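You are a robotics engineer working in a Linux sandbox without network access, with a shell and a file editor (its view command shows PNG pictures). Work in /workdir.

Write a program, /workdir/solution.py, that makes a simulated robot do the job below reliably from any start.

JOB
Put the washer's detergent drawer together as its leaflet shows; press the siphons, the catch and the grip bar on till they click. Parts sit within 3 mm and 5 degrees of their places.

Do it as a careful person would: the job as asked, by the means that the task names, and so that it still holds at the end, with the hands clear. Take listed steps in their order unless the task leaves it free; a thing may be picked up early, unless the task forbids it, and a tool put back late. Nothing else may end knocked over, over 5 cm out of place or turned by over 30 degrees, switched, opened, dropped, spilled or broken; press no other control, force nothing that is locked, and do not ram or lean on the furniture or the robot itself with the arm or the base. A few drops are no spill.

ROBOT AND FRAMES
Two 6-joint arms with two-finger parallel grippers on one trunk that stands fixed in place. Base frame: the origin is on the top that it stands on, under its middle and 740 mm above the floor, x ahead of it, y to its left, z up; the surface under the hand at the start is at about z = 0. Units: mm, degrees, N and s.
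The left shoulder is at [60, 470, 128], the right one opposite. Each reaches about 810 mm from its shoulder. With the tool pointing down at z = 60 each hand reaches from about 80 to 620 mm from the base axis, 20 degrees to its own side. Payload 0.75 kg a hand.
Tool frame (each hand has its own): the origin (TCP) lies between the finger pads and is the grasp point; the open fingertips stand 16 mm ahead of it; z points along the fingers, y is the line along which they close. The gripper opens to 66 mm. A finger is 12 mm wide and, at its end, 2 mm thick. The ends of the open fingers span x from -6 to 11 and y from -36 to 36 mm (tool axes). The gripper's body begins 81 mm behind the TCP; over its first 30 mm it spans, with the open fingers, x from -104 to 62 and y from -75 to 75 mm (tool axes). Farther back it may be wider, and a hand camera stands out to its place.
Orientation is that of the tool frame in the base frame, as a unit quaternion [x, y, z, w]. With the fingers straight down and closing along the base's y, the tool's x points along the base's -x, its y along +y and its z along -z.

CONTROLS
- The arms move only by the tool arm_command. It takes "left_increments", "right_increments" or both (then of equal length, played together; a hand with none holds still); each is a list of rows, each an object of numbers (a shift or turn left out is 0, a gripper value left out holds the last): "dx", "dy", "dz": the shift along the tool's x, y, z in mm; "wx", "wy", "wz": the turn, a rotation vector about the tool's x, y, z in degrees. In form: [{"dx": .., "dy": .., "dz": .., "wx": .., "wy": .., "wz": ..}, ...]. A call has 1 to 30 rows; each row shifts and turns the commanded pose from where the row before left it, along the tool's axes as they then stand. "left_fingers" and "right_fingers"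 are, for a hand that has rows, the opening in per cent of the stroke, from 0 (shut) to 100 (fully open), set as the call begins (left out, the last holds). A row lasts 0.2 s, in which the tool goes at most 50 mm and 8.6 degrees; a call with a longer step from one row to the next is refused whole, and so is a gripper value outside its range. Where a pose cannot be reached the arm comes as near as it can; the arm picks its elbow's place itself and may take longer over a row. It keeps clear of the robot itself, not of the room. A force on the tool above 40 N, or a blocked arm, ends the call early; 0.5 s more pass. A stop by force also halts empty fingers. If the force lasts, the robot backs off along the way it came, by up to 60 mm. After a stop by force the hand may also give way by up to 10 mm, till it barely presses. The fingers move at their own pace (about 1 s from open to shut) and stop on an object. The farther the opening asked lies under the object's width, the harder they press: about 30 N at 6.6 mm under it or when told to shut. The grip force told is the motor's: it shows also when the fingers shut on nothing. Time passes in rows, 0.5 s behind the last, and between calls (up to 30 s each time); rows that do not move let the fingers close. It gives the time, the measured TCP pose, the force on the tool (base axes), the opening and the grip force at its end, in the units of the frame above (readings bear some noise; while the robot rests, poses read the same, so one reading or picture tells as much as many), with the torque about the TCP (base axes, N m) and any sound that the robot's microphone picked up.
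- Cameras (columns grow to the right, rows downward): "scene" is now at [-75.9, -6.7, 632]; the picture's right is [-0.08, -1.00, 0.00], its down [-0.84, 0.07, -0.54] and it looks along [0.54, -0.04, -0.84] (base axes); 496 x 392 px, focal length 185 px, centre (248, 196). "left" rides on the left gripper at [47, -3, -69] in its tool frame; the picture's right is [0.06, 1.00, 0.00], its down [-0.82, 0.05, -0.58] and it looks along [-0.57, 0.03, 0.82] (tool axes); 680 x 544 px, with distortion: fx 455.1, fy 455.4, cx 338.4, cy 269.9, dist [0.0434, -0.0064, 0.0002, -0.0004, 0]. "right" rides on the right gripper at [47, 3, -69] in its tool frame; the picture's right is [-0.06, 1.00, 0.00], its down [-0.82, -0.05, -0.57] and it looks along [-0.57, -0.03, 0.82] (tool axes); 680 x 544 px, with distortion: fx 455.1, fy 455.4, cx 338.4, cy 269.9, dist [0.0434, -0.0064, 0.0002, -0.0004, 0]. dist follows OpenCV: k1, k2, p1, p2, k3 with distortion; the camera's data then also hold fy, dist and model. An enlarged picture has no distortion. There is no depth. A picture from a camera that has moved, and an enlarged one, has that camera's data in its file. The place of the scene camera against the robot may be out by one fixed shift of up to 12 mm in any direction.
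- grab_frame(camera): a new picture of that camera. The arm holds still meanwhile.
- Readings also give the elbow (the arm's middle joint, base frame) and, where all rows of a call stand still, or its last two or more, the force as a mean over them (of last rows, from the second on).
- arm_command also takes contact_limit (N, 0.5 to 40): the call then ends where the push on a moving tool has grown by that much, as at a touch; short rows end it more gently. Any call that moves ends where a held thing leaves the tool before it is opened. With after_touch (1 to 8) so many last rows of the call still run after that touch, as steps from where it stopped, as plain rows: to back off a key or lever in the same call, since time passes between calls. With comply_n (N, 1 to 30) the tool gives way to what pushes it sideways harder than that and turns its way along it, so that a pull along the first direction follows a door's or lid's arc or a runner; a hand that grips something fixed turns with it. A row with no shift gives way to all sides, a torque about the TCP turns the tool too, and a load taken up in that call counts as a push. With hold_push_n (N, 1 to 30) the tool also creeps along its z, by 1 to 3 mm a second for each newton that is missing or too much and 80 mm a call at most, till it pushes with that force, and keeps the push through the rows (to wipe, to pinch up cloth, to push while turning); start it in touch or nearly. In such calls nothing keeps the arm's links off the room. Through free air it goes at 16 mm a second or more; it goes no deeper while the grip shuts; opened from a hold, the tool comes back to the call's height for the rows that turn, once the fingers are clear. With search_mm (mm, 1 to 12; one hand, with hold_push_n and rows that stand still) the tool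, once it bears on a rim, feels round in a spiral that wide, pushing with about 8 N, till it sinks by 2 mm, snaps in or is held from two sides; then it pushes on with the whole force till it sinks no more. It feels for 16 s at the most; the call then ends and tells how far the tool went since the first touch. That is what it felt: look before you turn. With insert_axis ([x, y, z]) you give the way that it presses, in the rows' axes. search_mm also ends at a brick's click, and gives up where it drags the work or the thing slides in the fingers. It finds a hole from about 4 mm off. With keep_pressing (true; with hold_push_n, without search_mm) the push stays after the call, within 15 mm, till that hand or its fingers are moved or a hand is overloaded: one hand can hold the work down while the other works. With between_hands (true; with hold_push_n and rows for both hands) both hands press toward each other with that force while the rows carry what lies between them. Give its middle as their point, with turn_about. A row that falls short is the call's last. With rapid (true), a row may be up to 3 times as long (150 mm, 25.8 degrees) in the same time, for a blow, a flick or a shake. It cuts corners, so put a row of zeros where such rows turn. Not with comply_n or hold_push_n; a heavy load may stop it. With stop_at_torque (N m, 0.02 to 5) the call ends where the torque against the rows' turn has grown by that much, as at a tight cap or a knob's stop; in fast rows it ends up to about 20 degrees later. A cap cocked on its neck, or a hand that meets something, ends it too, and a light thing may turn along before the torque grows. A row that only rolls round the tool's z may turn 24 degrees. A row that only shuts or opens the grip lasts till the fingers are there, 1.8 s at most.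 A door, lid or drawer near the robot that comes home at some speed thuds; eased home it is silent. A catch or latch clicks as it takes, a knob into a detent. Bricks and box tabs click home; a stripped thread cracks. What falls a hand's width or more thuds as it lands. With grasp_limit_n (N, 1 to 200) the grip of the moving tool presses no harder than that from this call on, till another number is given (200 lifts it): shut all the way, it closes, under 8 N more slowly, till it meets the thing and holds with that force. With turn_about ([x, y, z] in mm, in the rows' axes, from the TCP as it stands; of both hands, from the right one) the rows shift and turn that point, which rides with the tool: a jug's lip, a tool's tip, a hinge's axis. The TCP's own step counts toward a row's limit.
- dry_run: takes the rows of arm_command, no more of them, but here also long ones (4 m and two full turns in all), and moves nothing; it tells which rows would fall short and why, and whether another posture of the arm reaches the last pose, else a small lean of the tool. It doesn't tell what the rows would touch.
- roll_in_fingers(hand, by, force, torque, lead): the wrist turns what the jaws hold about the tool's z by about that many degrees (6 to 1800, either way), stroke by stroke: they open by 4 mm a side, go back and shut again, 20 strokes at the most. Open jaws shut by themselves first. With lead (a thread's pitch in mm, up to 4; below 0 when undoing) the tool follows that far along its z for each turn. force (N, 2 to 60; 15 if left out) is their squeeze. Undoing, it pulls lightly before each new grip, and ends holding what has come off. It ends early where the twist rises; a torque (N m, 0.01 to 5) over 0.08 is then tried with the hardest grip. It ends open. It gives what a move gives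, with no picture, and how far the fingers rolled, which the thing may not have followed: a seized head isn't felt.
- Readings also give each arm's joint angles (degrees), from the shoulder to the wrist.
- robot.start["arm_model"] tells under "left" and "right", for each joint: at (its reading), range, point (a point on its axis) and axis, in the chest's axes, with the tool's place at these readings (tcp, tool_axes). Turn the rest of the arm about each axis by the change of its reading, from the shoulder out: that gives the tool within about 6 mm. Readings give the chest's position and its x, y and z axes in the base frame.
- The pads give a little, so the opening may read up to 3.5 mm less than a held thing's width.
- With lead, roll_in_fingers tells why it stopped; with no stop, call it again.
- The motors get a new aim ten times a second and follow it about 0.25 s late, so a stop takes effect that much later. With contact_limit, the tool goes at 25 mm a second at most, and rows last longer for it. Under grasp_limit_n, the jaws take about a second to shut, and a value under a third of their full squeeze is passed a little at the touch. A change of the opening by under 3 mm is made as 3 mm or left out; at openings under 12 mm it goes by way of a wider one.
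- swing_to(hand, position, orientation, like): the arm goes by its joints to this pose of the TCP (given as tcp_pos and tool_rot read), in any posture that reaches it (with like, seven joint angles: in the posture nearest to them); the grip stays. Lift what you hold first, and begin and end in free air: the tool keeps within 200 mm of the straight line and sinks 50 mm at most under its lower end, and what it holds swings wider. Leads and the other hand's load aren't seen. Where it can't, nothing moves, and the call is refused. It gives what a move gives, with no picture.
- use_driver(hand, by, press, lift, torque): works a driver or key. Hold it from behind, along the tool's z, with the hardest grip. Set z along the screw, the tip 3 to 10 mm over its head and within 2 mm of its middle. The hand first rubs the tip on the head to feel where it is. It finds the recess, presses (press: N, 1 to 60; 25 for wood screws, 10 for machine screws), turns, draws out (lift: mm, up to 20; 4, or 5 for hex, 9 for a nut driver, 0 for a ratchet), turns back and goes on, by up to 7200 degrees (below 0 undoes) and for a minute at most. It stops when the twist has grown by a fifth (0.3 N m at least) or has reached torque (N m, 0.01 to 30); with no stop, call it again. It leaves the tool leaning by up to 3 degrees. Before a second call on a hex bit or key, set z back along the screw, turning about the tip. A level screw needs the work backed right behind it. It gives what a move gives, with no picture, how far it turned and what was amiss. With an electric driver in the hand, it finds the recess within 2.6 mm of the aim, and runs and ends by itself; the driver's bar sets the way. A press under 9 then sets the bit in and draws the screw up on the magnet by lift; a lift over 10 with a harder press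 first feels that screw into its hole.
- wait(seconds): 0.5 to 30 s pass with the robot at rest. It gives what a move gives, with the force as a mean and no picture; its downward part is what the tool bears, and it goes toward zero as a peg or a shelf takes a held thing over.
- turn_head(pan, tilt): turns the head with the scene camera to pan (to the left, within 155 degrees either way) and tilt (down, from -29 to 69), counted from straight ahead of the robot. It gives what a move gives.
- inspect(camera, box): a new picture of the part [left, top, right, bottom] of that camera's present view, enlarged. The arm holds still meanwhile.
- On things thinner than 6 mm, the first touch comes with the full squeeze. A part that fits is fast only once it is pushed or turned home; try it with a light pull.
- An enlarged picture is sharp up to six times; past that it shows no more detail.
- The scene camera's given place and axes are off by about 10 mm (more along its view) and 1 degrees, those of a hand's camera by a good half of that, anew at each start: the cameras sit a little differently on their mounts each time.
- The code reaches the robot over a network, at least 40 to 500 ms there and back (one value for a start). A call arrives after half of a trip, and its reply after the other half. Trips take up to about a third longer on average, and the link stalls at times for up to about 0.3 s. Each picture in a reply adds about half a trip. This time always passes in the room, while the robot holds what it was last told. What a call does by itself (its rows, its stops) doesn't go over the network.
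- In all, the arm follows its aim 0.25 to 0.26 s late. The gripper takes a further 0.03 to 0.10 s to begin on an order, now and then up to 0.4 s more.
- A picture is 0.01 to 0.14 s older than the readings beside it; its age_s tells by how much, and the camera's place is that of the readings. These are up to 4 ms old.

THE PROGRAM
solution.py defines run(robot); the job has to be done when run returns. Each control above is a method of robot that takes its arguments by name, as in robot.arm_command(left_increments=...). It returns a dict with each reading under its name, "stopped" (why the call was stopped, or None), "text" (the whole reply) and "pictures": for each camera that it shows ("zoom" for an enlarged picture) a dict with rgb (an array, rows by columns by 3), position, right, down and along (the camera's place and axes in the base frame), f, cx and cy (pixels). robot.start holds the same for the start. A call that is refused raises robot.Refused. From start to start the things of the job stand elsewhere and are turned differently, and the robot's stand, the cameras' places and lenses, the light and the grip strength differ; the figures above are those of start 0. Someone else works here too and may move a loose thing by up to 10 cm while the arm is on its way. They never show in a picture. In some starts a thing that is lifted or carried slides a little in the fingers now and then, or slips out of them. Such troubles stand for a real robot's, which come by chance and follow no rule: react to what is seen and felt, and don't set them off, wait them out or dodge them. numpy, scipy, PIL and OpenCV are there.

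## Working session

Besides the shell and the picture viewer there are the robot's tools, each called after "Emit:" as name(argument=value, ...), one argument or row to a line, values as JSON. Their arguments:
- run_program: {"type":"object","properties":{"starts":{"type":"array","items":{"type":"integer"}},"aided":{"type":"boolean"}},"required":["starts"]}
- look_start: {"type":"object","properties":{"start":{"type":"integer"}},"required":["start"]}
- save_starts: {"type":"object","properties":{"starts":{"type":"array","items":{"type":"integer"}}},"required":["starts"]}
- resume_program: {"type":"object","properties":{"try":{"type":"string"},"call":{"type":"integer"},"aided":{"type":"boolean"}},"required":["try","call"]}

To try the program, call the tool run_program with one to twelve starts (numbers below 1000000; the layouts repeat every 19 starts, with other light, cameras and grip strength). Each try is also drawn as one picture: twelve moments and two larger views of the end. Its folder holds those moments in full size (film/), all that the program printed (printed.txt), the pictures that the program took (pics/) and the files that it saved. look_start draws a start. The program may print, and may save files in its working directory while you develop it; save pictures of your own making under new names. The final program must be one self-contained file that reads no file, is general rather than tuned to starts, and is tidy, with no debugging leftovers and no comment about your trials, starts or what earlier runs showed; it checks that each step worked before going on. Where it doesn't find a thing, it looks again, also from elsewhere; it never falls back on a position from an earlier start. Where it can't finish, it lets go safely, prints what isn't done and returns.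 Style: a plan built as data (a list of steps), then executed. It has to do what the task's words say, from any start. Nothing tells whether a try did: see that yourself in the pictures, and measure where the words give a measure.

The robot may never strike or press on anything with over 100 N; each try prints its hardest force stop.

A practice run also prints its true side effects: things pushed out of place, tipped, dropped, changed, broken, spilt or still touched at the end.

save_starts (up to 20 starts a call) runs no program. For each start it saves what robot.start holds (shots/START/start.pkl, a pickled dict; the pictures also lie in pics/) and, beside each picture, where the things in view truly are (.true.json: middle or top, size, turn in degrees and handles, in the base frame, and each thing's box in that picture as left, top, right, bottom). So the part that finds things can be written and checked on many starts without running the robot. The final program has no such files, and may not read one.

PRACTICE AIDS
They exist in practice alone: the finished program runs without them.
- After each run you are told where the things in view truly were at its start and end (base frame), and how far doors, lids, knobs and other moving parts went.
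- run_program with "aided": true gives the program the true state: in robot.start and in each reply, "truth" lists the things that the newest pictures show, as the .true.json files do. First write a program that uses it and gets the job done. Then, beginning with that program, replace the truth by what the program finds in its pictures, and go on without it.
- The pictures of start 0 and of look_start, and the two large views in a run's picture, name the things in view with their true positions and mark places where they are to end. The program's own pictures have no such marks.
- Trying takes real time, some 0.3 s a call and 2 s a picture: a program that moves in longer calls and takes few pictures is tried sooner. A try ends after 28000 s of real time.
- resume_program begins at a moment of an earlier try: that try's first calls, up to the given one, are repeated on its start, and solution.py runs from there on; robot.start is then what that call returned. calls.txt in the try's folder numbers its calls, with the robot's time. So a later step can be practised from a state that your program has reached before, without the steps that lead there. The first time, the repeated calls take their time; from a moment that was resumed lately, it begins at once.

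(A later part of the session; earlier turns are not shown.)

```bash
cd /workdir; cat dev/c_vision.py
```

```text
# ---------------------------------------------------------------- pictures and model fitting

# Hue (degrees), its half range and the least saturation of each colour, after white balance.
HUES = {"blue": (212, 25, 0.30), "green": (107, 32, 0.31), "orange": (19, 12, 0.50),
        "brown": (17, 12, 0.38), "yellow": (51, 9, 0.56)}
GREYS = {"white": (70, 90), "grey": (25, 45)}
DIRECTIONS = 8
WORK_AREA = ((-330, 300), (-580, 580))


def ramp(value, low, high):
    return np.clip((value - low) / (high - low), 0, 1)


@dataclass(eq=False)
class Thing:
    """Something on the table; its pose is in the world frame, and None while it is not found."""
    name: str
    shape: Shape
    colour: str = None
    pose: np.ndarray = None

    @property
    def middle(self):
        return apply(self.pose, self.shape.middle)


class View:
    """One undistorted picture, with the pose of its camera in the world frame."""

    def __init__(self, picture, pose, screens, balance):
        self.rgb = np.ascontiguousarray(picture["rgb"])
        self.f = float(picture["f"])
        self.centre = np.array([picture["cx"], picture["cy"]]) - 0.5
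        self.size = np.array(self.rgb.shape[1::-1])
        self.pose = self.told = pose
        self.screens = screens
        self.balance = np.float32(balance)
        self.cache = {}

    @cached_property
    def smooth(self):
        return cv2.GaussianBlur(self.rgb.astype(np.float32), (0, 0), 1.0) * self.balance

    @property
    def middle(self):
        return self.pose[:3, 3]

    def forget(self):
        """Frees the memory of all that was worked out from the picture."""
        self.cache = {}
        for name in ("smooth", "contrast", "off_table"):
            self.__dict__.pop(name, None)

    def project(self, points):
        local = apply(inv(self.pose), points)
        depth = np.maximum(local[..., 2], 1.0)
        return self.centre + self.f * local[..., :2] / depth[..., None], depth

    def inside(self, pixels, border=4):
        return ((pixels > border) & (pixels < self.size - 1 - border)).all(-1)

    def ground(self, pixel, height):
        """Where the ray through a pixel meets a level plane."""
        ray = self.pose[:3, :3] @ np.r_[(np.asarray(pixel) - self.centre) / self.f, 1]
        return self.middle + ray * (height - self.middle[2]) / min(ray[2], -1e-3)

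    def tint(self, colour):
        """How much each pixel looks like that colour, from 0 to 1."""
        if colour not in self.cache:
            hue, saturation, value = cv2.split(cv2.cvtColor(self.smooth, cv2.COLOR_RGB2HSV))
            if colour in HUES:
                middle, spread_, least = HUES[colour]
                away = np.abs((hue - middle + 180) % 360 - 180)
                like = ramp(away, spread_ + 3, spread_ - 3) * ramp(saturation, least - 0.06, least + 0.06)
                like *= ramp(value, 6, 14)
            else:
                glow = 0.12 * ramp(value, 170, 120) * ramp(hue, 100, 70)
                like = ramp(saturation - glow, 0.18, 0.11) * ramp(value, *GREYS[colour])
            self.cache[colour] = like.astype(np.float32)
        return self.cache[colour]

    @cached_property
    def contrast(self):
        """How sharply the brightness changes at each pixel, from 0 to 1."""
        level = np.log(self.smooth.mean(2) + 20)
        across, down = (cv2.Sobel(level, cv2.CV_32F, *order, scale=1 / 8) for order in ((1, 0), (0, 1)))
        return ramp(np.hypot(across, down), 0.025, 0.07)

    @cached_property
    def off_table(self):
        """The pixels that show something beyond the work area."""
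        mask = np.ones(self.size[::-1], np.uint8)
        grid = np.stack(np.meshgrid(*(np.linspace(*span, 40) for span in WORK_AREA), [0, 60]), -1).reshape(-1, 3)
        pixels, depth = self.project(grid)
        hull = cv2.convexHull(pixels[depth > 40].astype(np.int32))
        return cv2.fillConvexPoly(mask, hull, 0)

    def ridges(self, shrink):
        """Edge strength for each direction, in a picture shrunk by a whole factor."""
        if shrink not in self.cache:
            small = cv2.resize(self.smooth, None, fx=1 / shrink, fy=1 / shrink, interpolation=cv2.INTER_AREA)
            across, down = (cv2.Sobel(small, cv2.CV_32F, *order, scale=1 / 8) for order in ((1, 0), (0, 1)))
            xx, yy, xy = (across * across).mean(2), (down * down).mean(2), (across * down).mean(2)
            power = xx + yy
            strength = power / (power + 16) * np.sqrt(power / cv2.dilate(power + 1e-3, np.ones((3, 3))))
            twice = np.arctan2(2 * xy, xx - yy)
            maps = []
            for angle in np.arange(DIRECTIONS) * 2 * np.pi / DIRECTIONS:
                layer = (strength * np.maximum(np.cos(twice - angle), 0) ** 2).astype(np.float32)
                maps.append(cv2.GaussianBlur(layer, (0, 0), 0.7) - 0.5 * cv2.blur(layer, (11, 11)))
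            self.cache[shrink] = np.array(maps)
        return self.cache[shrink]

    def hidden(self, points, things):
        """Which world points lie behind the robot or one of these things."""
        hidden = np.zeros(len(points), bool)
        local = apply(inv(self.pose), points)
        for screen in self.screens:
            hidden |= screen.hides(local)
        for thing in things:
            back = inv(thing.pose)
            eye, open_ = apply(back, self.middle), np.flatnonzero(~hidden)
            own = apply(back, points[open_])
            near = thing.shape.bounds.hides(own, eye, 1.0)
            hidden[open_[near]] = thing.shape.hides(own[near], eye, 0.6)
        return hidden

    def samples(self, thing, others, step=6.0, most=900):
        """Rows of point, tangent and outward normal, in the thing's frame, along its visible edges."""
        eye = apply(inv(thing.pose), self.middle)
        points, rounding, tangents, outward = thing.shape.edges(eye)
        pixels, depth = self.project(apply(thing.pose, points))
        keep = np.flatnonzero(self.inside(pixels) & (depth > 20))
        if len(keep):
            stride = max(step * np.median(depth[keep]) / self.f / thing.shape.spacing, len(keep) / most, 1)
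            keep = keep[np.arange(0, len(keep) - 0.5, stride).astype(int)]
            keep = keep[~thing.shape.hides(points[keep], eye)]
            keep = keep[~self.hidden(apply(thing.pose, points[keep]), [o for o in others if o is not thing])]
        return np.stack([points + rounding, tangents, outward], 1)[keep]

    def normals(self, pose, samples):
        """Pixels of edge samples, the normals there (outward on an outline) and how well they show."""
        points = apply(pose, samples[:, 0])
        pixels, depth = self.project(points)
        along, out = (self.project(points + 0.1 * samples[:, i] @ pose[:3, :3].T)[0] - pixels for i in (1, 2))
        normals = unit(along)[:, ::-1] * [1, -1]
        normals[(normals * out).sum(1) < 0] *= -1
        return pixels, normals, ramp(np.linalg.norm(along, axis=1) * depth / (0.1 * self.f), 0.2, 0.4)

    def match(self, thing, samples, reach):
        """For each sample: its normal, how far off the likeliest edge lies along it, and its strength."""
        pixels, normals, shown = self.normals(thing.pose, samples)
        steps = np.arange(-int(reach) - 3, int(reach) + 4)
        line = (pixels[:, None] + steps[:, None] * normals[:, None]).astype(np.float32)
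        sideways = (2.5 * normals[:, None, ::-1] * [1, -1]).astype(np.float32)
        profile = sum(cv2.remap(self.smooth, line + side * sideways, None, cv2.INTER_LINEAR,
                                borderMode=cv2.BORDER_REPLICATE) for side in (-1, 0, 1)) / 3
        slope = np.sqrt(((profile[:, 3:-1] - profile[:, 1:-3]) ** 2).mean(2)) / 2
        before, middle, after = slope[:, :-2], slope[:, 1:-1], slope[:, 2:]
        strength = middle ** 2 / (middle ** 2 + 2.5 ** 2) * ((middle >= before) & (middle > after))
        rim = np.abs(samples[:, 2]).sum(1) > 0
        if thing.colour:
            tint = cv2.remap(self.tint(thing.colour), line, None, cv2.INTER_LINEAR)
            inner, outer = np.maximum(tint[:, :-6], tint[:, 1:-5]), tint[:, 6:]
            own = np.where(rim[:, None], inner, np.minimum(inner, outer))
            strength = strength * (0.1 + 0.9 * own)
        offsets = steps[3:-3]
        best = (strength * np.exp(-0.5 * (offsets / (0.6 * reach)) ** 2)).argmax(1)
        index = np.arange(len(best)), best
        curve = np.minimum(before[index] - 2 * middle[index] + after[index], -1e-6)
        offset = offsets[best] + np.clip(0.5 * (before[index] - after[index]) / curve, -0.5, 0.5)
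        return normals, offset, strength[index] * shown, np.where(rim, 1.0, 0.5) * shown

    def gradient(self, points, normals):
        """How many pixels along its normal each point moves for a millimetre along the world's axes."""
        local = apply(inv(self.pose), points)
        rows = np.c_[normals, -(normals * local[:, :2]).sum(1) / local[:, 2]] * self.f / local[:, 2:]
        return rows @ self.pose[:3, :3].T, float(np.median(self.f / local[:, 2]))

    def silhouette(self, shape, pose, scale=1.0, corner=(0, 0), size=None):
        size = self.size if size is None else size
        mask = np.zeros((int(size[1]), int(size[0])), np.uint8)
        pixels = ((self.project(apply(pose, shape.corners))[0] - corner + 0.5) * scale - 0.5).clip(-4000, 4000)
        for hull in np.split((pixels * 8).round().astype(np.int32), shape.splits):
            cv2.fillConvexPoly(mask, cv2.convexHull(hull), 1, shift=3)
        return mask

    def robot_mask(self):
        if "robot" not in self.cache:
            grid = np.stack(np.meshgrid(*(np.arange(2, side, 4) for side in self.size)), -1)
            rays = np.c_[(grid.reshape(-1, 2) - self.centre) / self.f, np.ones(grid.size // 2)]
            mask = np.any([screen.hides(rays * 900) for screen in self.screens], 0).reshape(grid.shape[:2])
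            mask = cv2.dilate(mask.astype(np.uint8), np.ones((3, 3)))
            self.cache["robot"] = cv2.resize(mask, tuple(self.size.tolist()), interpolation=cv2.INTER_NEAREST)
        return self.cache["robot"]


def doubt(shift, turn):
    """The covariance of a pose that is known to so many mm and degrees."""
    return np.diag(np.r_[np.broadcast_to(shift, 3), np.broadcast_to(turn, 3)].astype(float) ** 2)


@dataclass
class Fit:
    """The share of each (view, thing)'s edges that the picture bears out, and what doubt is left."""
    support: dict
    counts: dict
    covariance: dict

    def score(self, *members):
        pairs = [pair for pair in self.support if all(member in pair for member in members)]
        return sum(self.support[p] * self.counts[p] for p in pairs) / (sum(self.counts[p] for p in pairs) + 8)


def fit(pairs, priors, others, reaches=(8, 6, 4, 3, 2.5)):
    """Moves the views and things in `priors` (each with its expected pose and covariance) till the
    edges of the (view, thing) pairs lie on those in the pictures. `others` may hide them."""
    slots = {item: slice(6 * i, 6 * i + 6) for i, item in enumerate(priors)}
    weights = {item: np.linalg.inv(covariance) for item, (_, covariance) in priors.items()}
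    samples, result = {}, Fit({}, {}, {})
    for round_, reach in enumerate(reaches):
        blocks = []
        for view, thing in pairs:
            if round_ % 3 == 0:
                samples[view, thing] = view.samples(thing, others, 6 if round_ else 8)
            found = samples[view, thing]
            if len(found) < 4:
                continue
            normals, offset, strength, worth = view.match(thing, found, reach)
            points = apply(thing.pose, found[:, 0])
            gradient, scale = view.gradient(points, normals)
            rows = np.zeros((len(found), 6 * len(priors)))
            for item, sign in ((thing, 1), (view, -1)):
                if item in slots:
                    rows[:, slots[item]] = sign * np.c_[gradient, np.radians(np.cross(points - item.middle, gradient))]
            noise = float(np.hypot(0.5, 0.12 * scale))
            blocks.append((rows, offset, strength * worth * min(1, 60 / len(found) + 0.1) / noise ** 2, noise))
            hits = np.minimum(1.3 * strength, 1) * np.exp(-0.5 * (offset / (1.6 * noise + 0.4)) ** 2)
            result.support[view, thing] = float(hits @ worth / (worth.sum() + 1e-6))
            result.counts[view, thing] = len(found)
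        step = np.zeros(6 * len(priors))
        for tighten in (2.5, 3.5, 4.5):
            matrix, vector = np.zeros((len(step), len(step))), np.zeros(len(step))
            for item, slot in slots.items():
                matrix[slot, slot] = weights[item]
                vector[slot] = weights[item] @ twist_between(item.pose, priors[item][0], item.middle)
            for rows, offset, weight, noise in blocks:
                width = max(reach / tighten, 1.3 * noise)
                weight = weight * min(1, (2 * noise / width) ** 2) / (1 + ((offset - rows @ step) / width) ** 2) ** 1.5
                matrix += rows.T @ (rows * weight[:, None])
                vector += rows.T @ (weight * offset)
            step = np.linalg.solve(matrix, vector)
        for item, slot in slots.items():
            item.pose = nudged(item.pose, step[slot], item.middle)
    covariance = np.linalg.inv(matrix)
    result.covariance = {item: covariance[slot, slot] for item, slot in slots.items()}
    return result


def sweep(view, things, others, motions, reach, keep=3):
    """Tries rigid motions of the things, each with all shifts across the picture up to `reach` pixels.
    Returns the best few as (motion, shift in pixels)."""
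    shrink = 2 if reach < 50 else 3 if reach < 110 else 4
    half = int(reach / shrink) + 1
    maps = np.pad(view.ridges(shrink), ((0, 0), (half, half), (half, half)))
    windows = np.lib.stride_tricks.sliding_window_view(maps, (2 * half + 1,) * 2, (1, 2))
    found = [view.samples(thing, others, 8, 500) for thing in things]
    world = np.concatenate([np.stack([apply(t.pose, s[:, 0]), s[:, 1] @ t.pose[:3, :3].T, 0 * s[:, 2]], 1)
                            for t, s in zip(things, found)])
    world = world[::1 + len(world) // 350]
    if len(world) < 8:
        return []
    offsets = np.arange(-half, half + 1)
    nearness = 1 - 0.12 * (offsets[:, None] ** 2 + offsets ** 2) / half ** 2
    peaks = []
    for motion in motions:
        pixels, normals, shown = view.normals(motion, world)
        use = view.inside(pixels) & (shown > 0.5)
        cells = ((pixels[use] + 0.5) / shrink).astype(int)
        bins = (np.arctan2(normals[use, 1], normals[use, 0]) / np.pi * DIRECTIONS).round().astype(int) % DIRECTIONS
        share = 1 / np.sqrt(np.bincount(bins, minlength=DIRECTIONS)[bins] + 5.0)
        score = np.tensordot((share / (share.sum() + 1)).astype(np.float32),
                             windows[bins, cells[:, 1], cells[:, 0]], 1) * nearness
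        for _ in range(2):
            row, column = np.unravel_index(score.argmax(), score.shape)
            peaks.append((score[row, column], motion, shrink * np.array([column - half, row - half], float)))
            score[max(row - 2, 0):row + 3, max(column - 2, 0):column + 3] = -1
    peaks.sort(key=lambda peak: -peak[0])
    chosen, seen = [], []
    for _, motion, shift in peaks:
        pixels = view.project(apply(motion, world[::8, 0]))[0] + shift
        if all(np.abs(pixels - other).mean() > 1.2 * shrink for other in seen):
            seen.append(pixels)
            chosen.append((motion, shift))
        if len(chosen) == keep:
            break
    return chosen


def pan(view, point, shift):
    """The turn about the camera that moves a point's image by so many pixels."""
    pixel = view.project(point)[0]
    start, end = (unit(view.pose[:3, :3] @ np.r_[(p - view.centre) / view.f, 1]) for p in (pixel, pixel + shift))
    return nudged(np.eye(4), np.r_[0, 0, 0, np.degrees(np.cross(start, end))], view.middle)


def place_camera(view, landmarks, others, covariance, offsets=((0, 0, 0),)):
    """Finds a camera's pose from the landmarks in its picture, given the doubt about it. Returns the fit."""
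    expected = view.pose
    shift, turn = (float(np.sqrt(np.linalg.eigvalsh(part)[-1])) for part in (covariance[:3, :3], covariance[3:, 3:]))
    aim = view.ground(view.size / 2, 30)
    axis = unit(aim - view.middle)
    steps = int(turn / 0.6)
    motions = [nudged(frame(offset), np.r_[0, 0, 0, axis * roll], aim)
               for roll in np.linspace(-2 * turn, 2 * turn, 2 * steps + 1) * (steps > 0) for offset in offsets]
    reach = min(170, 2 * view.f * (np.radians(turn) + shift / norm(aim - view.middle)) + 6)
    starts = [inv(pan(view, aim, pixels) @ motion) @ expected
              for motion, pixels in sweep(view, landmarks, others, motions, reach, 2 + int(turn))]
    results = []
    for view.pose in starts or [expected]:
        result = fit([(view, thing) for thing in landmarks], {view: (expected, covariance)}, others,
                     (14, 10, 8, 6, 4, 3, 2.5) if turn > 1.5 else (8, 6, 4, 3))
        results.append((result, view.pose))
    result, view.pose = max(results, key=lambda entry: entry[0].score(view))
    return result
```

```bash
cd /workdir; cat dev/d_arm.py dev/e_arm.py
```

```text
# ---------------------------------------------------------------- the robot's build

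JOINT_LOW = np.array([-170.0, -99, 7, -170, 13, -170])
JOINT_HIGH = np.array([170.0, 66, 173, 170, 121, 170])
UPPER_ARM, FOREARM, HAND, CROOK = float(np.hypot(300, 60)), 300.0, 200.0, float(np.degrees(np.arctan2(60, 300)))
SIDES = {"left": -1, "right": 1}
TIP = np.array([3.0, 0.0, 16.0])


def finger_corners(gap, side):
    """The eight corners of a finger in the tool frame: its tip first, then its root."""
    inner = gap / 2 + 0.15
    tip = [(x, y, z) for x, z in ((-1.95, 16.25), (7.95, 15.75)) for y in (inner, inner + 1.4)]
    root = [(x, y, -44) for x in (-22.1, 21.7) for y in (inner + 5.5, inner + 24.9)]
    return np.array(tip + root) * [1, side, 1]


def block(x, y, z):
    return np.array(list(itertools.product(x, y, z)), float)


def hand_pieces(gap):
    """The hand as convex pieces in the tool frame: the fingers, their roots, rail, motor, bracket, camera."""
    pieces = [finger_corners(gap, side) for side in (-1, 1)]
    pieces += [block((-25, 25), (side * (gap / 2 + 5.5), side * (gap / 2 + 27)), (-82, -44)) for side in (-1, 1)]
    pieces += [block((-30, 30), (-75, 75), (-112, -81)), block((-32, 32), (-30, 30), (-225, -112))]
    for outline_, half in ((((-103, -90), (-118, -122), (-79, -140), (-30, -135), (-30, -112), (-62, -105)), 24),
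                           (((52, -70), (63, -87), (49, -97), (30, -92), (38, -79)), 12)):
        pieces.append(np.array([(x, y, z) for x, z in outline_ for y in (-half, half)], float))
    return pieces


def shoulder(hand):
    return np.array([60.0, -470.0 * SIDES[hand], 128.0])


def links(hand, joints):
    """The tool's pose, and a point on each joint's axis and its direction."""
    side = SIDES[hand]
    base = rot_z(side * joints[0])
    forearm = base @ rot_y(joints[1] + joints[2])
    rolled = forearm @ rot_z(side * joints[3])
    tool = rolled @ rot_y(joints[4]) @ rot_z(side * joints[5])
    elbow = shoulder(hand) + UPPER_ARM * (base @ rot_y(joints[1] + CROOK))[:, 2]
    wrist = elbow + FOREARM * forearm[:, 2]
    points = np.array([shoulder(hand), shoulder(hand), elbow, wrist, wrist, wrist])
    axes = np.array([side * UP, base[:, 1], base[:, 1], side * forearm[:, 2], rolled[:, 1], side * tool[:, 2]])
    return frame(wrist + HAND * tool[:, 2], tool), points, axes


def forward(hand, joints):
    return links(hand, joints)[0]


def jacobian(hand, joints, point=None):
    """Shift of a point on the tool (mm) and turn (degrees) for a degree of each joint."""
    pose, points, axes = links(hand, joints)
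    point = pose[:3, 3] if point is None else point
    return np.r_[np.radians(np.cross(axes, point - points)).T, axes.T]


def inverse(hand, poses):
    """For a pose or an array of them: the joint angles with the elbow up, and the reach left to spare."""
    side = SIDES[hand]
    x, y, z = np.moveaxis(poses[..., :3, 3] - HAND * poses[..., :3, 2] - shoulder(hand), -1, 0)
    span = np.sqrt(x ** 2 + y ** 2 + z ** 2)
    spare, span = UPPER_ARM + FOREARM - span, np.clip(span, 20, UPPER_ARM + FOREARM - 0.01)
    heading, lean = np.arctan2(y, x), np.arctan2(np.hypot(x, y), z)
    upper = lean - np.arccos((UPPER_ARM ** 2 + span ** 2 - FOREARM ** 2) / (2 * UPPER_ARM * span))
    lower = lean + np.arccos((FOREARM ** 2 + span ** 2 - UPPER_ARM ** 2) / (2 * FOREARM * span))
    east, north, up = np.moveaxis(poses[..., :3, :3], (-2, -1), (0, 1))
    out, across = np.cos(heading) * east + np.sin(heading) * north, np.cos(heading) * north - np.sin(heading) * east
    under, along = np.cos(lower) * out - np.sin(lower) * up, np.sin(lower) * out + np.cos(lower) * up
    joints = [side * heading, upper, lower - upper, side * np.arctan2(across[2], under[2]),
              np.arccos(np.clip(along[2], -1, 1)), side * np.arctan2(along[1], -along[0])]
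    return np.degrees(np.stack(joints, -1)) + [0, -CROOK, CROOK, 0, 0, 0], spare


def tool_pose(reply, hand):
    return frame(reply[hand + "_tcp_pos"], Rotation.from_quat(reply[hand + "_tool_rot"]).as_matrix())


def camera_pose(picture):
    left, _, right = np.linalg.svd(np.stack([picture["right"], picture["down"], picture["along"]], 1))
    return frame(picture["position"], left @ right)



def finger_outline(gap):
    """The edges of both fingers that stand out in the hand's own camera."""
    fingers = [finger_corners(gap, side) for side in SIGNS]
    edges = [line(corners[a], corners[b]) for corners in fingers for a, b in ((0, 4), (0, 2), (3, 7))]
    return Shape([box(1, 1, (-300, -299))], marks=edges)


def find_mount(pictures, told, gap):
    """The camera's true pose in the tool frame, from the fingers in pictures with different backgrounds."""
    stack = np.array([picture["rgb"] for picture in pictures], np.float32)
    fingers = Thing("fingers", finger_outline(gap), pose=np.eye(4))
    mean = stack.mean(0) * 110 / stack.mean()
    clear = 150 * ramp(stack.max(0).max(2, keepdims=True) / stack.mean(), 0.6, 0.8) * np.ones(3)
    pose, score = told, 0.0
    for rgb, reaches in ((clear, (60, 50, 40, 30, 20, 14, 10)), (mean, (8, 6, 4, 3))):
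        view = View(dict(pictures[0], rgb=rgb), pose, [], np.ones(3))
        score = fit([(view, fingers)], {view: (told, doubt(5, 0.5))}, [], reaches).score(view)
        pose = view.pose
    return pose, score



# ---------------------------------------------------------------- moving an arm

STROKE = 66.0
ROW_KEYS = ("dx", "dy", "dz", "wx", "wy", "wz")
DEAD_BAND = np.array([0.11, 0.85, 0.32, 0.08, 0.14, 0.08])
SAG = np.array([0.0, -1.15, -0.35, 0.0, 0.0, 0.0])
STICKINESS = np.array([0.3, 7.0, 1.2, 0.3, 0.3, 0.1])
STIFFNESS = np.array([1.4, 2.1, 1.4, 0.35, 0.35, 0.35])
# How far an arm may differ from its readings: the joints' zeros, the stand's place, the hand's seat.
BUILD_DOUBT = np.r_[1.5, 1.5, 1, 3, 2, 3, 20, 20, 4, 0.7, 0.7, 3, 1.5, 1.5, 1.5, 0.6, 0.6, 0.6]
ARM_SCATTER = doubt(0.9, 0.16)


class Setback(Exception):
    """Something didn't go as planned; the step is taken up afresh."""


@cache
def hand_cloud(gap):
    """Points over the hand in the tool frame, dense at the fingertips, and the radius each stands for."""
    weights = np.array([(a, b, 40 - a - b) for a in range(41) for b in range(41 - a)]) / 40
    points = np.concatenate([(weights @ piece[ConvexHull(piece).simplices]).reshape(-1, 3)
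                             for piece in hand_pieces(gap)])
    size = np.select([points[:, 2] > 0, points[:, 2] > -44], [2.0, 4.5], 14.0)
    keep = np.unique(np.c_[np.floor(points / size[:, None]), size], axis=0, return_index=True)[1]
    return points[keep], 0.6 * (size[keep] - 1.5)


class Arm:
    """One arm. It learns from its camera how its true pose differs from its readings."""

    def __init__(self, robot, hand):
        self.robot, self.hand, self.mate = robot, hand, None
        self.lens = robot.start["pictures"][hand]
        self.told_mount = inv(tool_pose(robot.start, hand)) @ camera_pose(self.lens)
        self.mount, self.stand, self.balance = self.told_mount, np.eye(4), np.ones(3)
        self.errors, self.covariance, self.fixes = np.zeros(18), np.diag(BUILD_DOUBT ** 2), []
        self.load = self.grip = None
        self.read(robot.start)
        self.aim, self.lag = self.joints, SAG
        self.home = inverse(hand, frame([260, -420 * SIDES[hand], 260], rot_y(180)))[0]

    def read(self, reply):
        self.joints = np.delete(np.array(reply[self.hand + "_joint angles"], float), 2)
        self.joints = self.joints_at(tool_pose(reply, self.hand))
        self.gap = float(reply[self.hand + "_finger_gap"])
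        if self.load:
            self.load.pose = self.tool() @ self.grip

    def joints_at(self, told):
        """The joint angles, near the present ones, at which the tool reads this pose."""
        joints = self.joints
        for _ in range(2):
            rates = jacobian(self.hand, joints)
            miss = twist_between(forward(self.hand, joints), told)
            joints = joints + np.linalg.solve(rates.T @ rates + 1e-3 * np.eye(6), rates.T @ miss)
        return joints

    def build(self, errors):
        """The stand's pose in the world, the joints' zeros and the tool's pose on the wrist."""
        return nudged(self.stand, errors[6:12]), errors[:6], frame(errors[12:15], rot(errors[15:]))

    def tool(self, joints=None, errors=None):
        stand, zeros, seat = self.build(self.errors if errors is None else errors)
        return stand @ forward(self.hand, (self.joints if joints is None else joints) + zeros) @ seat

    def reach(self, poses, spare):
        """The joint angles for an array of tool poses, and which of these the arm can take with ease."""
        stand, zeros, seat = self.build(self.errors)
        joints, left = inverse(self.hand, inv(stand) @ poses @ inv(seat))
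        joints = joints - zeros
        return joints, ((joints > JOINT_LOW) & (joints < JOINT_HIGH)).all(-1) & (left >= spare)

    def solve(self, pose, spare=15):
        joints, able = self.reach(pose, spare)
        return joints if able else None

    def cloud(self, joints, gap):
        """World points over the hand and the links, and the radius each stands for."""
        stand, zeros, _ = self.build(self.errors)
        points, radii = hand_cloud(round(gap))
        bones = links(self.hand, joints + zeros)[1][1:4]
        bones = np.concatenate([np.linspace(start, end, 10) for start, end in zip(bones, bones[1:])])
        return np.r_[apply(self.tool(joints), points), apply(stand, bones)], np.r_[radii, [48] * len(bones)]

    def hulls(self):
        """The hand and the links as convex pieces in the world."""
        stand, zeros, _ = self.build(self.errors)
        bones = apply(stand, links(self.hand, self.joints + zeros)[1][1:4])
        cube = block(*[(-32, 32)] * 3)
        return [apply(self.tool(), piece) for piece in hand_pieces(self.gap)] + [
            np.r_[start + cube, end + cube] for start, end in zip(bones, bones[1:])]

    def sensitivity(self, joints):
        """How the camera's pose changes with each of the errors."""
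        camera = self.tool(joints) @ self.mount
        return np.stack([twist_between(camera, self.tool(joints, self.errors + step) @ self.mount) / 0.1
                         for step in 0.1 * np.eye(18)], 1)

    def camera_doubt(self, joints):
        rates = self.sensitivity(joints)
        return rates @ self.covariance @ rates.T + ARM_SCATTER

    def learn(self, joints, camera, covariance):
        """Takes in that the camera was seen to stand there, and refits the errors to all such fixes."""
        self.fixes.append((joints, camera, np.linalg.inv(covariance + ARM_SCATTER), self.sensitivity(joints)))
        for _ in range(3):
            matrix = np.diag(BUILD_DOUBT ** -2)
            vector = -matrix @ self.errors
            for joints, camera, weight, rates in self.fixes:
                miss = twist_between(self.tool(joints) @ self.mount, camera)
                weight = weight / (1 + miss @ weight @ miss / 30) if len(self.fixes) > 2 else weight
                matrix = matrix + rates.T @ weight @ rates
                vector = vector + rates.T @ weight @ miss
            self.errors = self.errors + np.linalg.solve(matrix, vector)
        self.covariance = np.linalg.inv(matrix)

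    def send(self, aims, **options):
        """Commands these joint angles, one to a row, and returns the last reply."""
        rows = []
        while len(rows) < len(aims):
            step = inv(forward(self.hand, ([self.aim] + aims)[len(rows)])) @ forward(self.hand, aims[len(rows)])
            if norm(step[:3, 3]) > 48 or norm(rotvec(step)) > 8.3:
                aims.insert(len(rows), (([self.aim] + aims)[len(rows)] + aims[len(rows)]) / 2)
            else:
                rows.append(dict(zip(ROW_KEYS, map(float, [*step[:3, 3], *rotvec(step)]))))
        for first in range(0, len(rows), 30):
            reply = self.robot.arm_command(**{self.hand + "_increments": rows[first:first + 30]}, **options)
            for arm in (self, self.mate):
                arm.read(reply)
            self.aim = self.joints + self.lag if reply["stopped"] else aims[-1]
            if reply["stopped"]:
                break
        return reply

    def play(self, aims, **options):
        reply = self.send(aims + aims[-1:] * min(2, -len(aims) % 30), **options)
        if reply["stopped"]:
            raise Setback(f"the {self.hand} arm was stopped: {reply['stopped']}")
        return reply

    def follow(self, path, trust=0.45):
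        """Goes along a path of joint angles, aiming far enough ahead to overcome the joints' friction."""
        aims, slack, last = [], np.zeros(6), self.joints
        for joints in path:
            slack, last = np.clip(slack + (joints - last) / 0.3, -1, 1), joints
            aims.append(joints + self.lag + DEAD_BAND * slack)
        self.play(aims)
        self.lag = self.lag + trust * np.clip(path[-1] - self.joints, -1.5, 1.5)

    def travel(self, goal):
        """Goes straight by its joints, gently at both ends."""
        start = self.joints
        poses = [forward(self.hand, joints) for joints in np.linspace(start, goal, 7)]
        steps = np.array([twist_between(*pair) for pair in zip(poses, poses[1:])])
        rows = np.maximum(np.linalg.norm(steps[:, :3], axis=1) / 30, np.linalg.norm(steps[:, 3:], axis=1) / 5.3).sum()
        rows *= 1.3 if self.load else 1.0
        stops = np.linspace(start, goal, 2 + int(rows / 26))
        for first, last in zip(stops, stops[1:]):
            self.follow([first + share * (last - first) for share in eased(rows / (len(stops) - 1) + 1)], trust=0.3)

    def line(self, goal, pace):
        """The joint angles along a straight way of the tool, about `pace` mm to a row."""
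        start = self.tool()
        twist = twist_between(start, goal)
        path = [self.solve(blend(start, goal, share), 2)
                for share in eased(max(norm(twist[:3]), 4 * norm(twist[3:])) / pace)]
        if any(joints is None for joints in path):
            raise Setback(f"the way is out of the {self.hand} arm's reach")
        return path

    def glide(self, goal, pace=10.0, trust=0.3):
        self.follow(self.line(goal, pace), trust=trust)

    def fine_step(self, points, shifts):
        """The small change of the joints that shifts these points of the tool so, sparing the sticky joints."""
        stand, zeros, _ = self.build(self.errors)
        tool = self.tool()
        rates = [jacobian(self.hand, self.joints + zeros, point) for point in apply(inv(stand) @ tool, points)]
        rows = np.concatenate([stand[:3, :3] @ rate[:3] * [[1], [1], [0.6]] for rate in rates]) / np.sqrt(len(points))
        wanted = (shifts * np.array([1, 1, 0.6]) + 0 * points).ravel() / np.sqrt(len(points))
        matrix = rows.T @ rows + 0.2 * rates[0][3:].T @ rates[0][3:] + np.diag(STICKINESS ** 2)
        return np.linalg.solve(matrix, rows.T @ wanted)

    def settle(self, goal, points, across=0.8, down=2.0, tries=4):
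        """Corrects the pose in free air till these points of the tool are that near their places."""
        for _ in range(tries):
            miss = apply(goal, points) - apply(self.tool(), points)
            aside, turn = np.linalg.norm(miss[:, :2], axis=1).max(), norm(rotvec(inv(goal) @ self.tool()))
            if aside > 3 or np.abs(miss[:, 2]).max() > 4 or turn > 1.2:
                self.glide(goal)
            elif aside > across or np.abs(miss[:, 2]).max() > down:
                self.follow([self.joints + self.fine_step(points, miss)])
            else:
                break

    def wiggle(self, aside, onward, points, sway):
        """Moves the aim by one small motion of the tool at once and by another one evenly, while these
        points of the tool sway by the given x and y, a pair to a row."""
        tool = self.tool()
        here, start, end = self.reach(np.array([tool, aside @ tool, onward @ aside @ tool]), 0)[0]
        sway = sway @ np.array([self.fine_step(points, shift) for shift in (X, Y)])
        return self.play([self.aim + (start - here) * min(1, row / 3) + (end - start) * row / len(sway) + step
                          for row, step in enumerate(sway, 1)])

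    def resume(self):
        """Gives the arm an absolute aim where it stands, so that further steps start from a known pose."""
        self.aim = self.joints + self.lag
        pose = forward(self.hand, self.aim)
        self.read(self.robot.swing_to(
            hand=self.hand, position=pose[:3, 3].tolist(), like=np.insert(self.aim, 2, 0).tolist(),
            orientation=Rotation.from_matrix(pose[:3, :3]).as_quat().tolist()))

    def set_gap(self, gap, rows=6):
        self.send([self.aim] * rows, **{self.hand + "_fingers": float(np.clip(100 * gap / STROKE, 0, 100))})


def eased(count):
    """Shares of a way, from row to row, with a gentle start and end."""
    shares = np.linspace(0, 1, int(np.ceil(max(count, 0.5))) + 1)[1:]
    return shares ** 2 * (3 - 2 * shares)


def swaying(radius, rows, turns=(3.1, 4.2)):
    """Shifts along x and y, from row to row, that sweep a small square and die down."""
    row = np.arange(1, rows + 1)[:, None]
    return radius * np.minimum(np.minimum(row / 2, (rows - row) / 3), 1) * np.sin(2 * np.pi * row * turns / 26)
```

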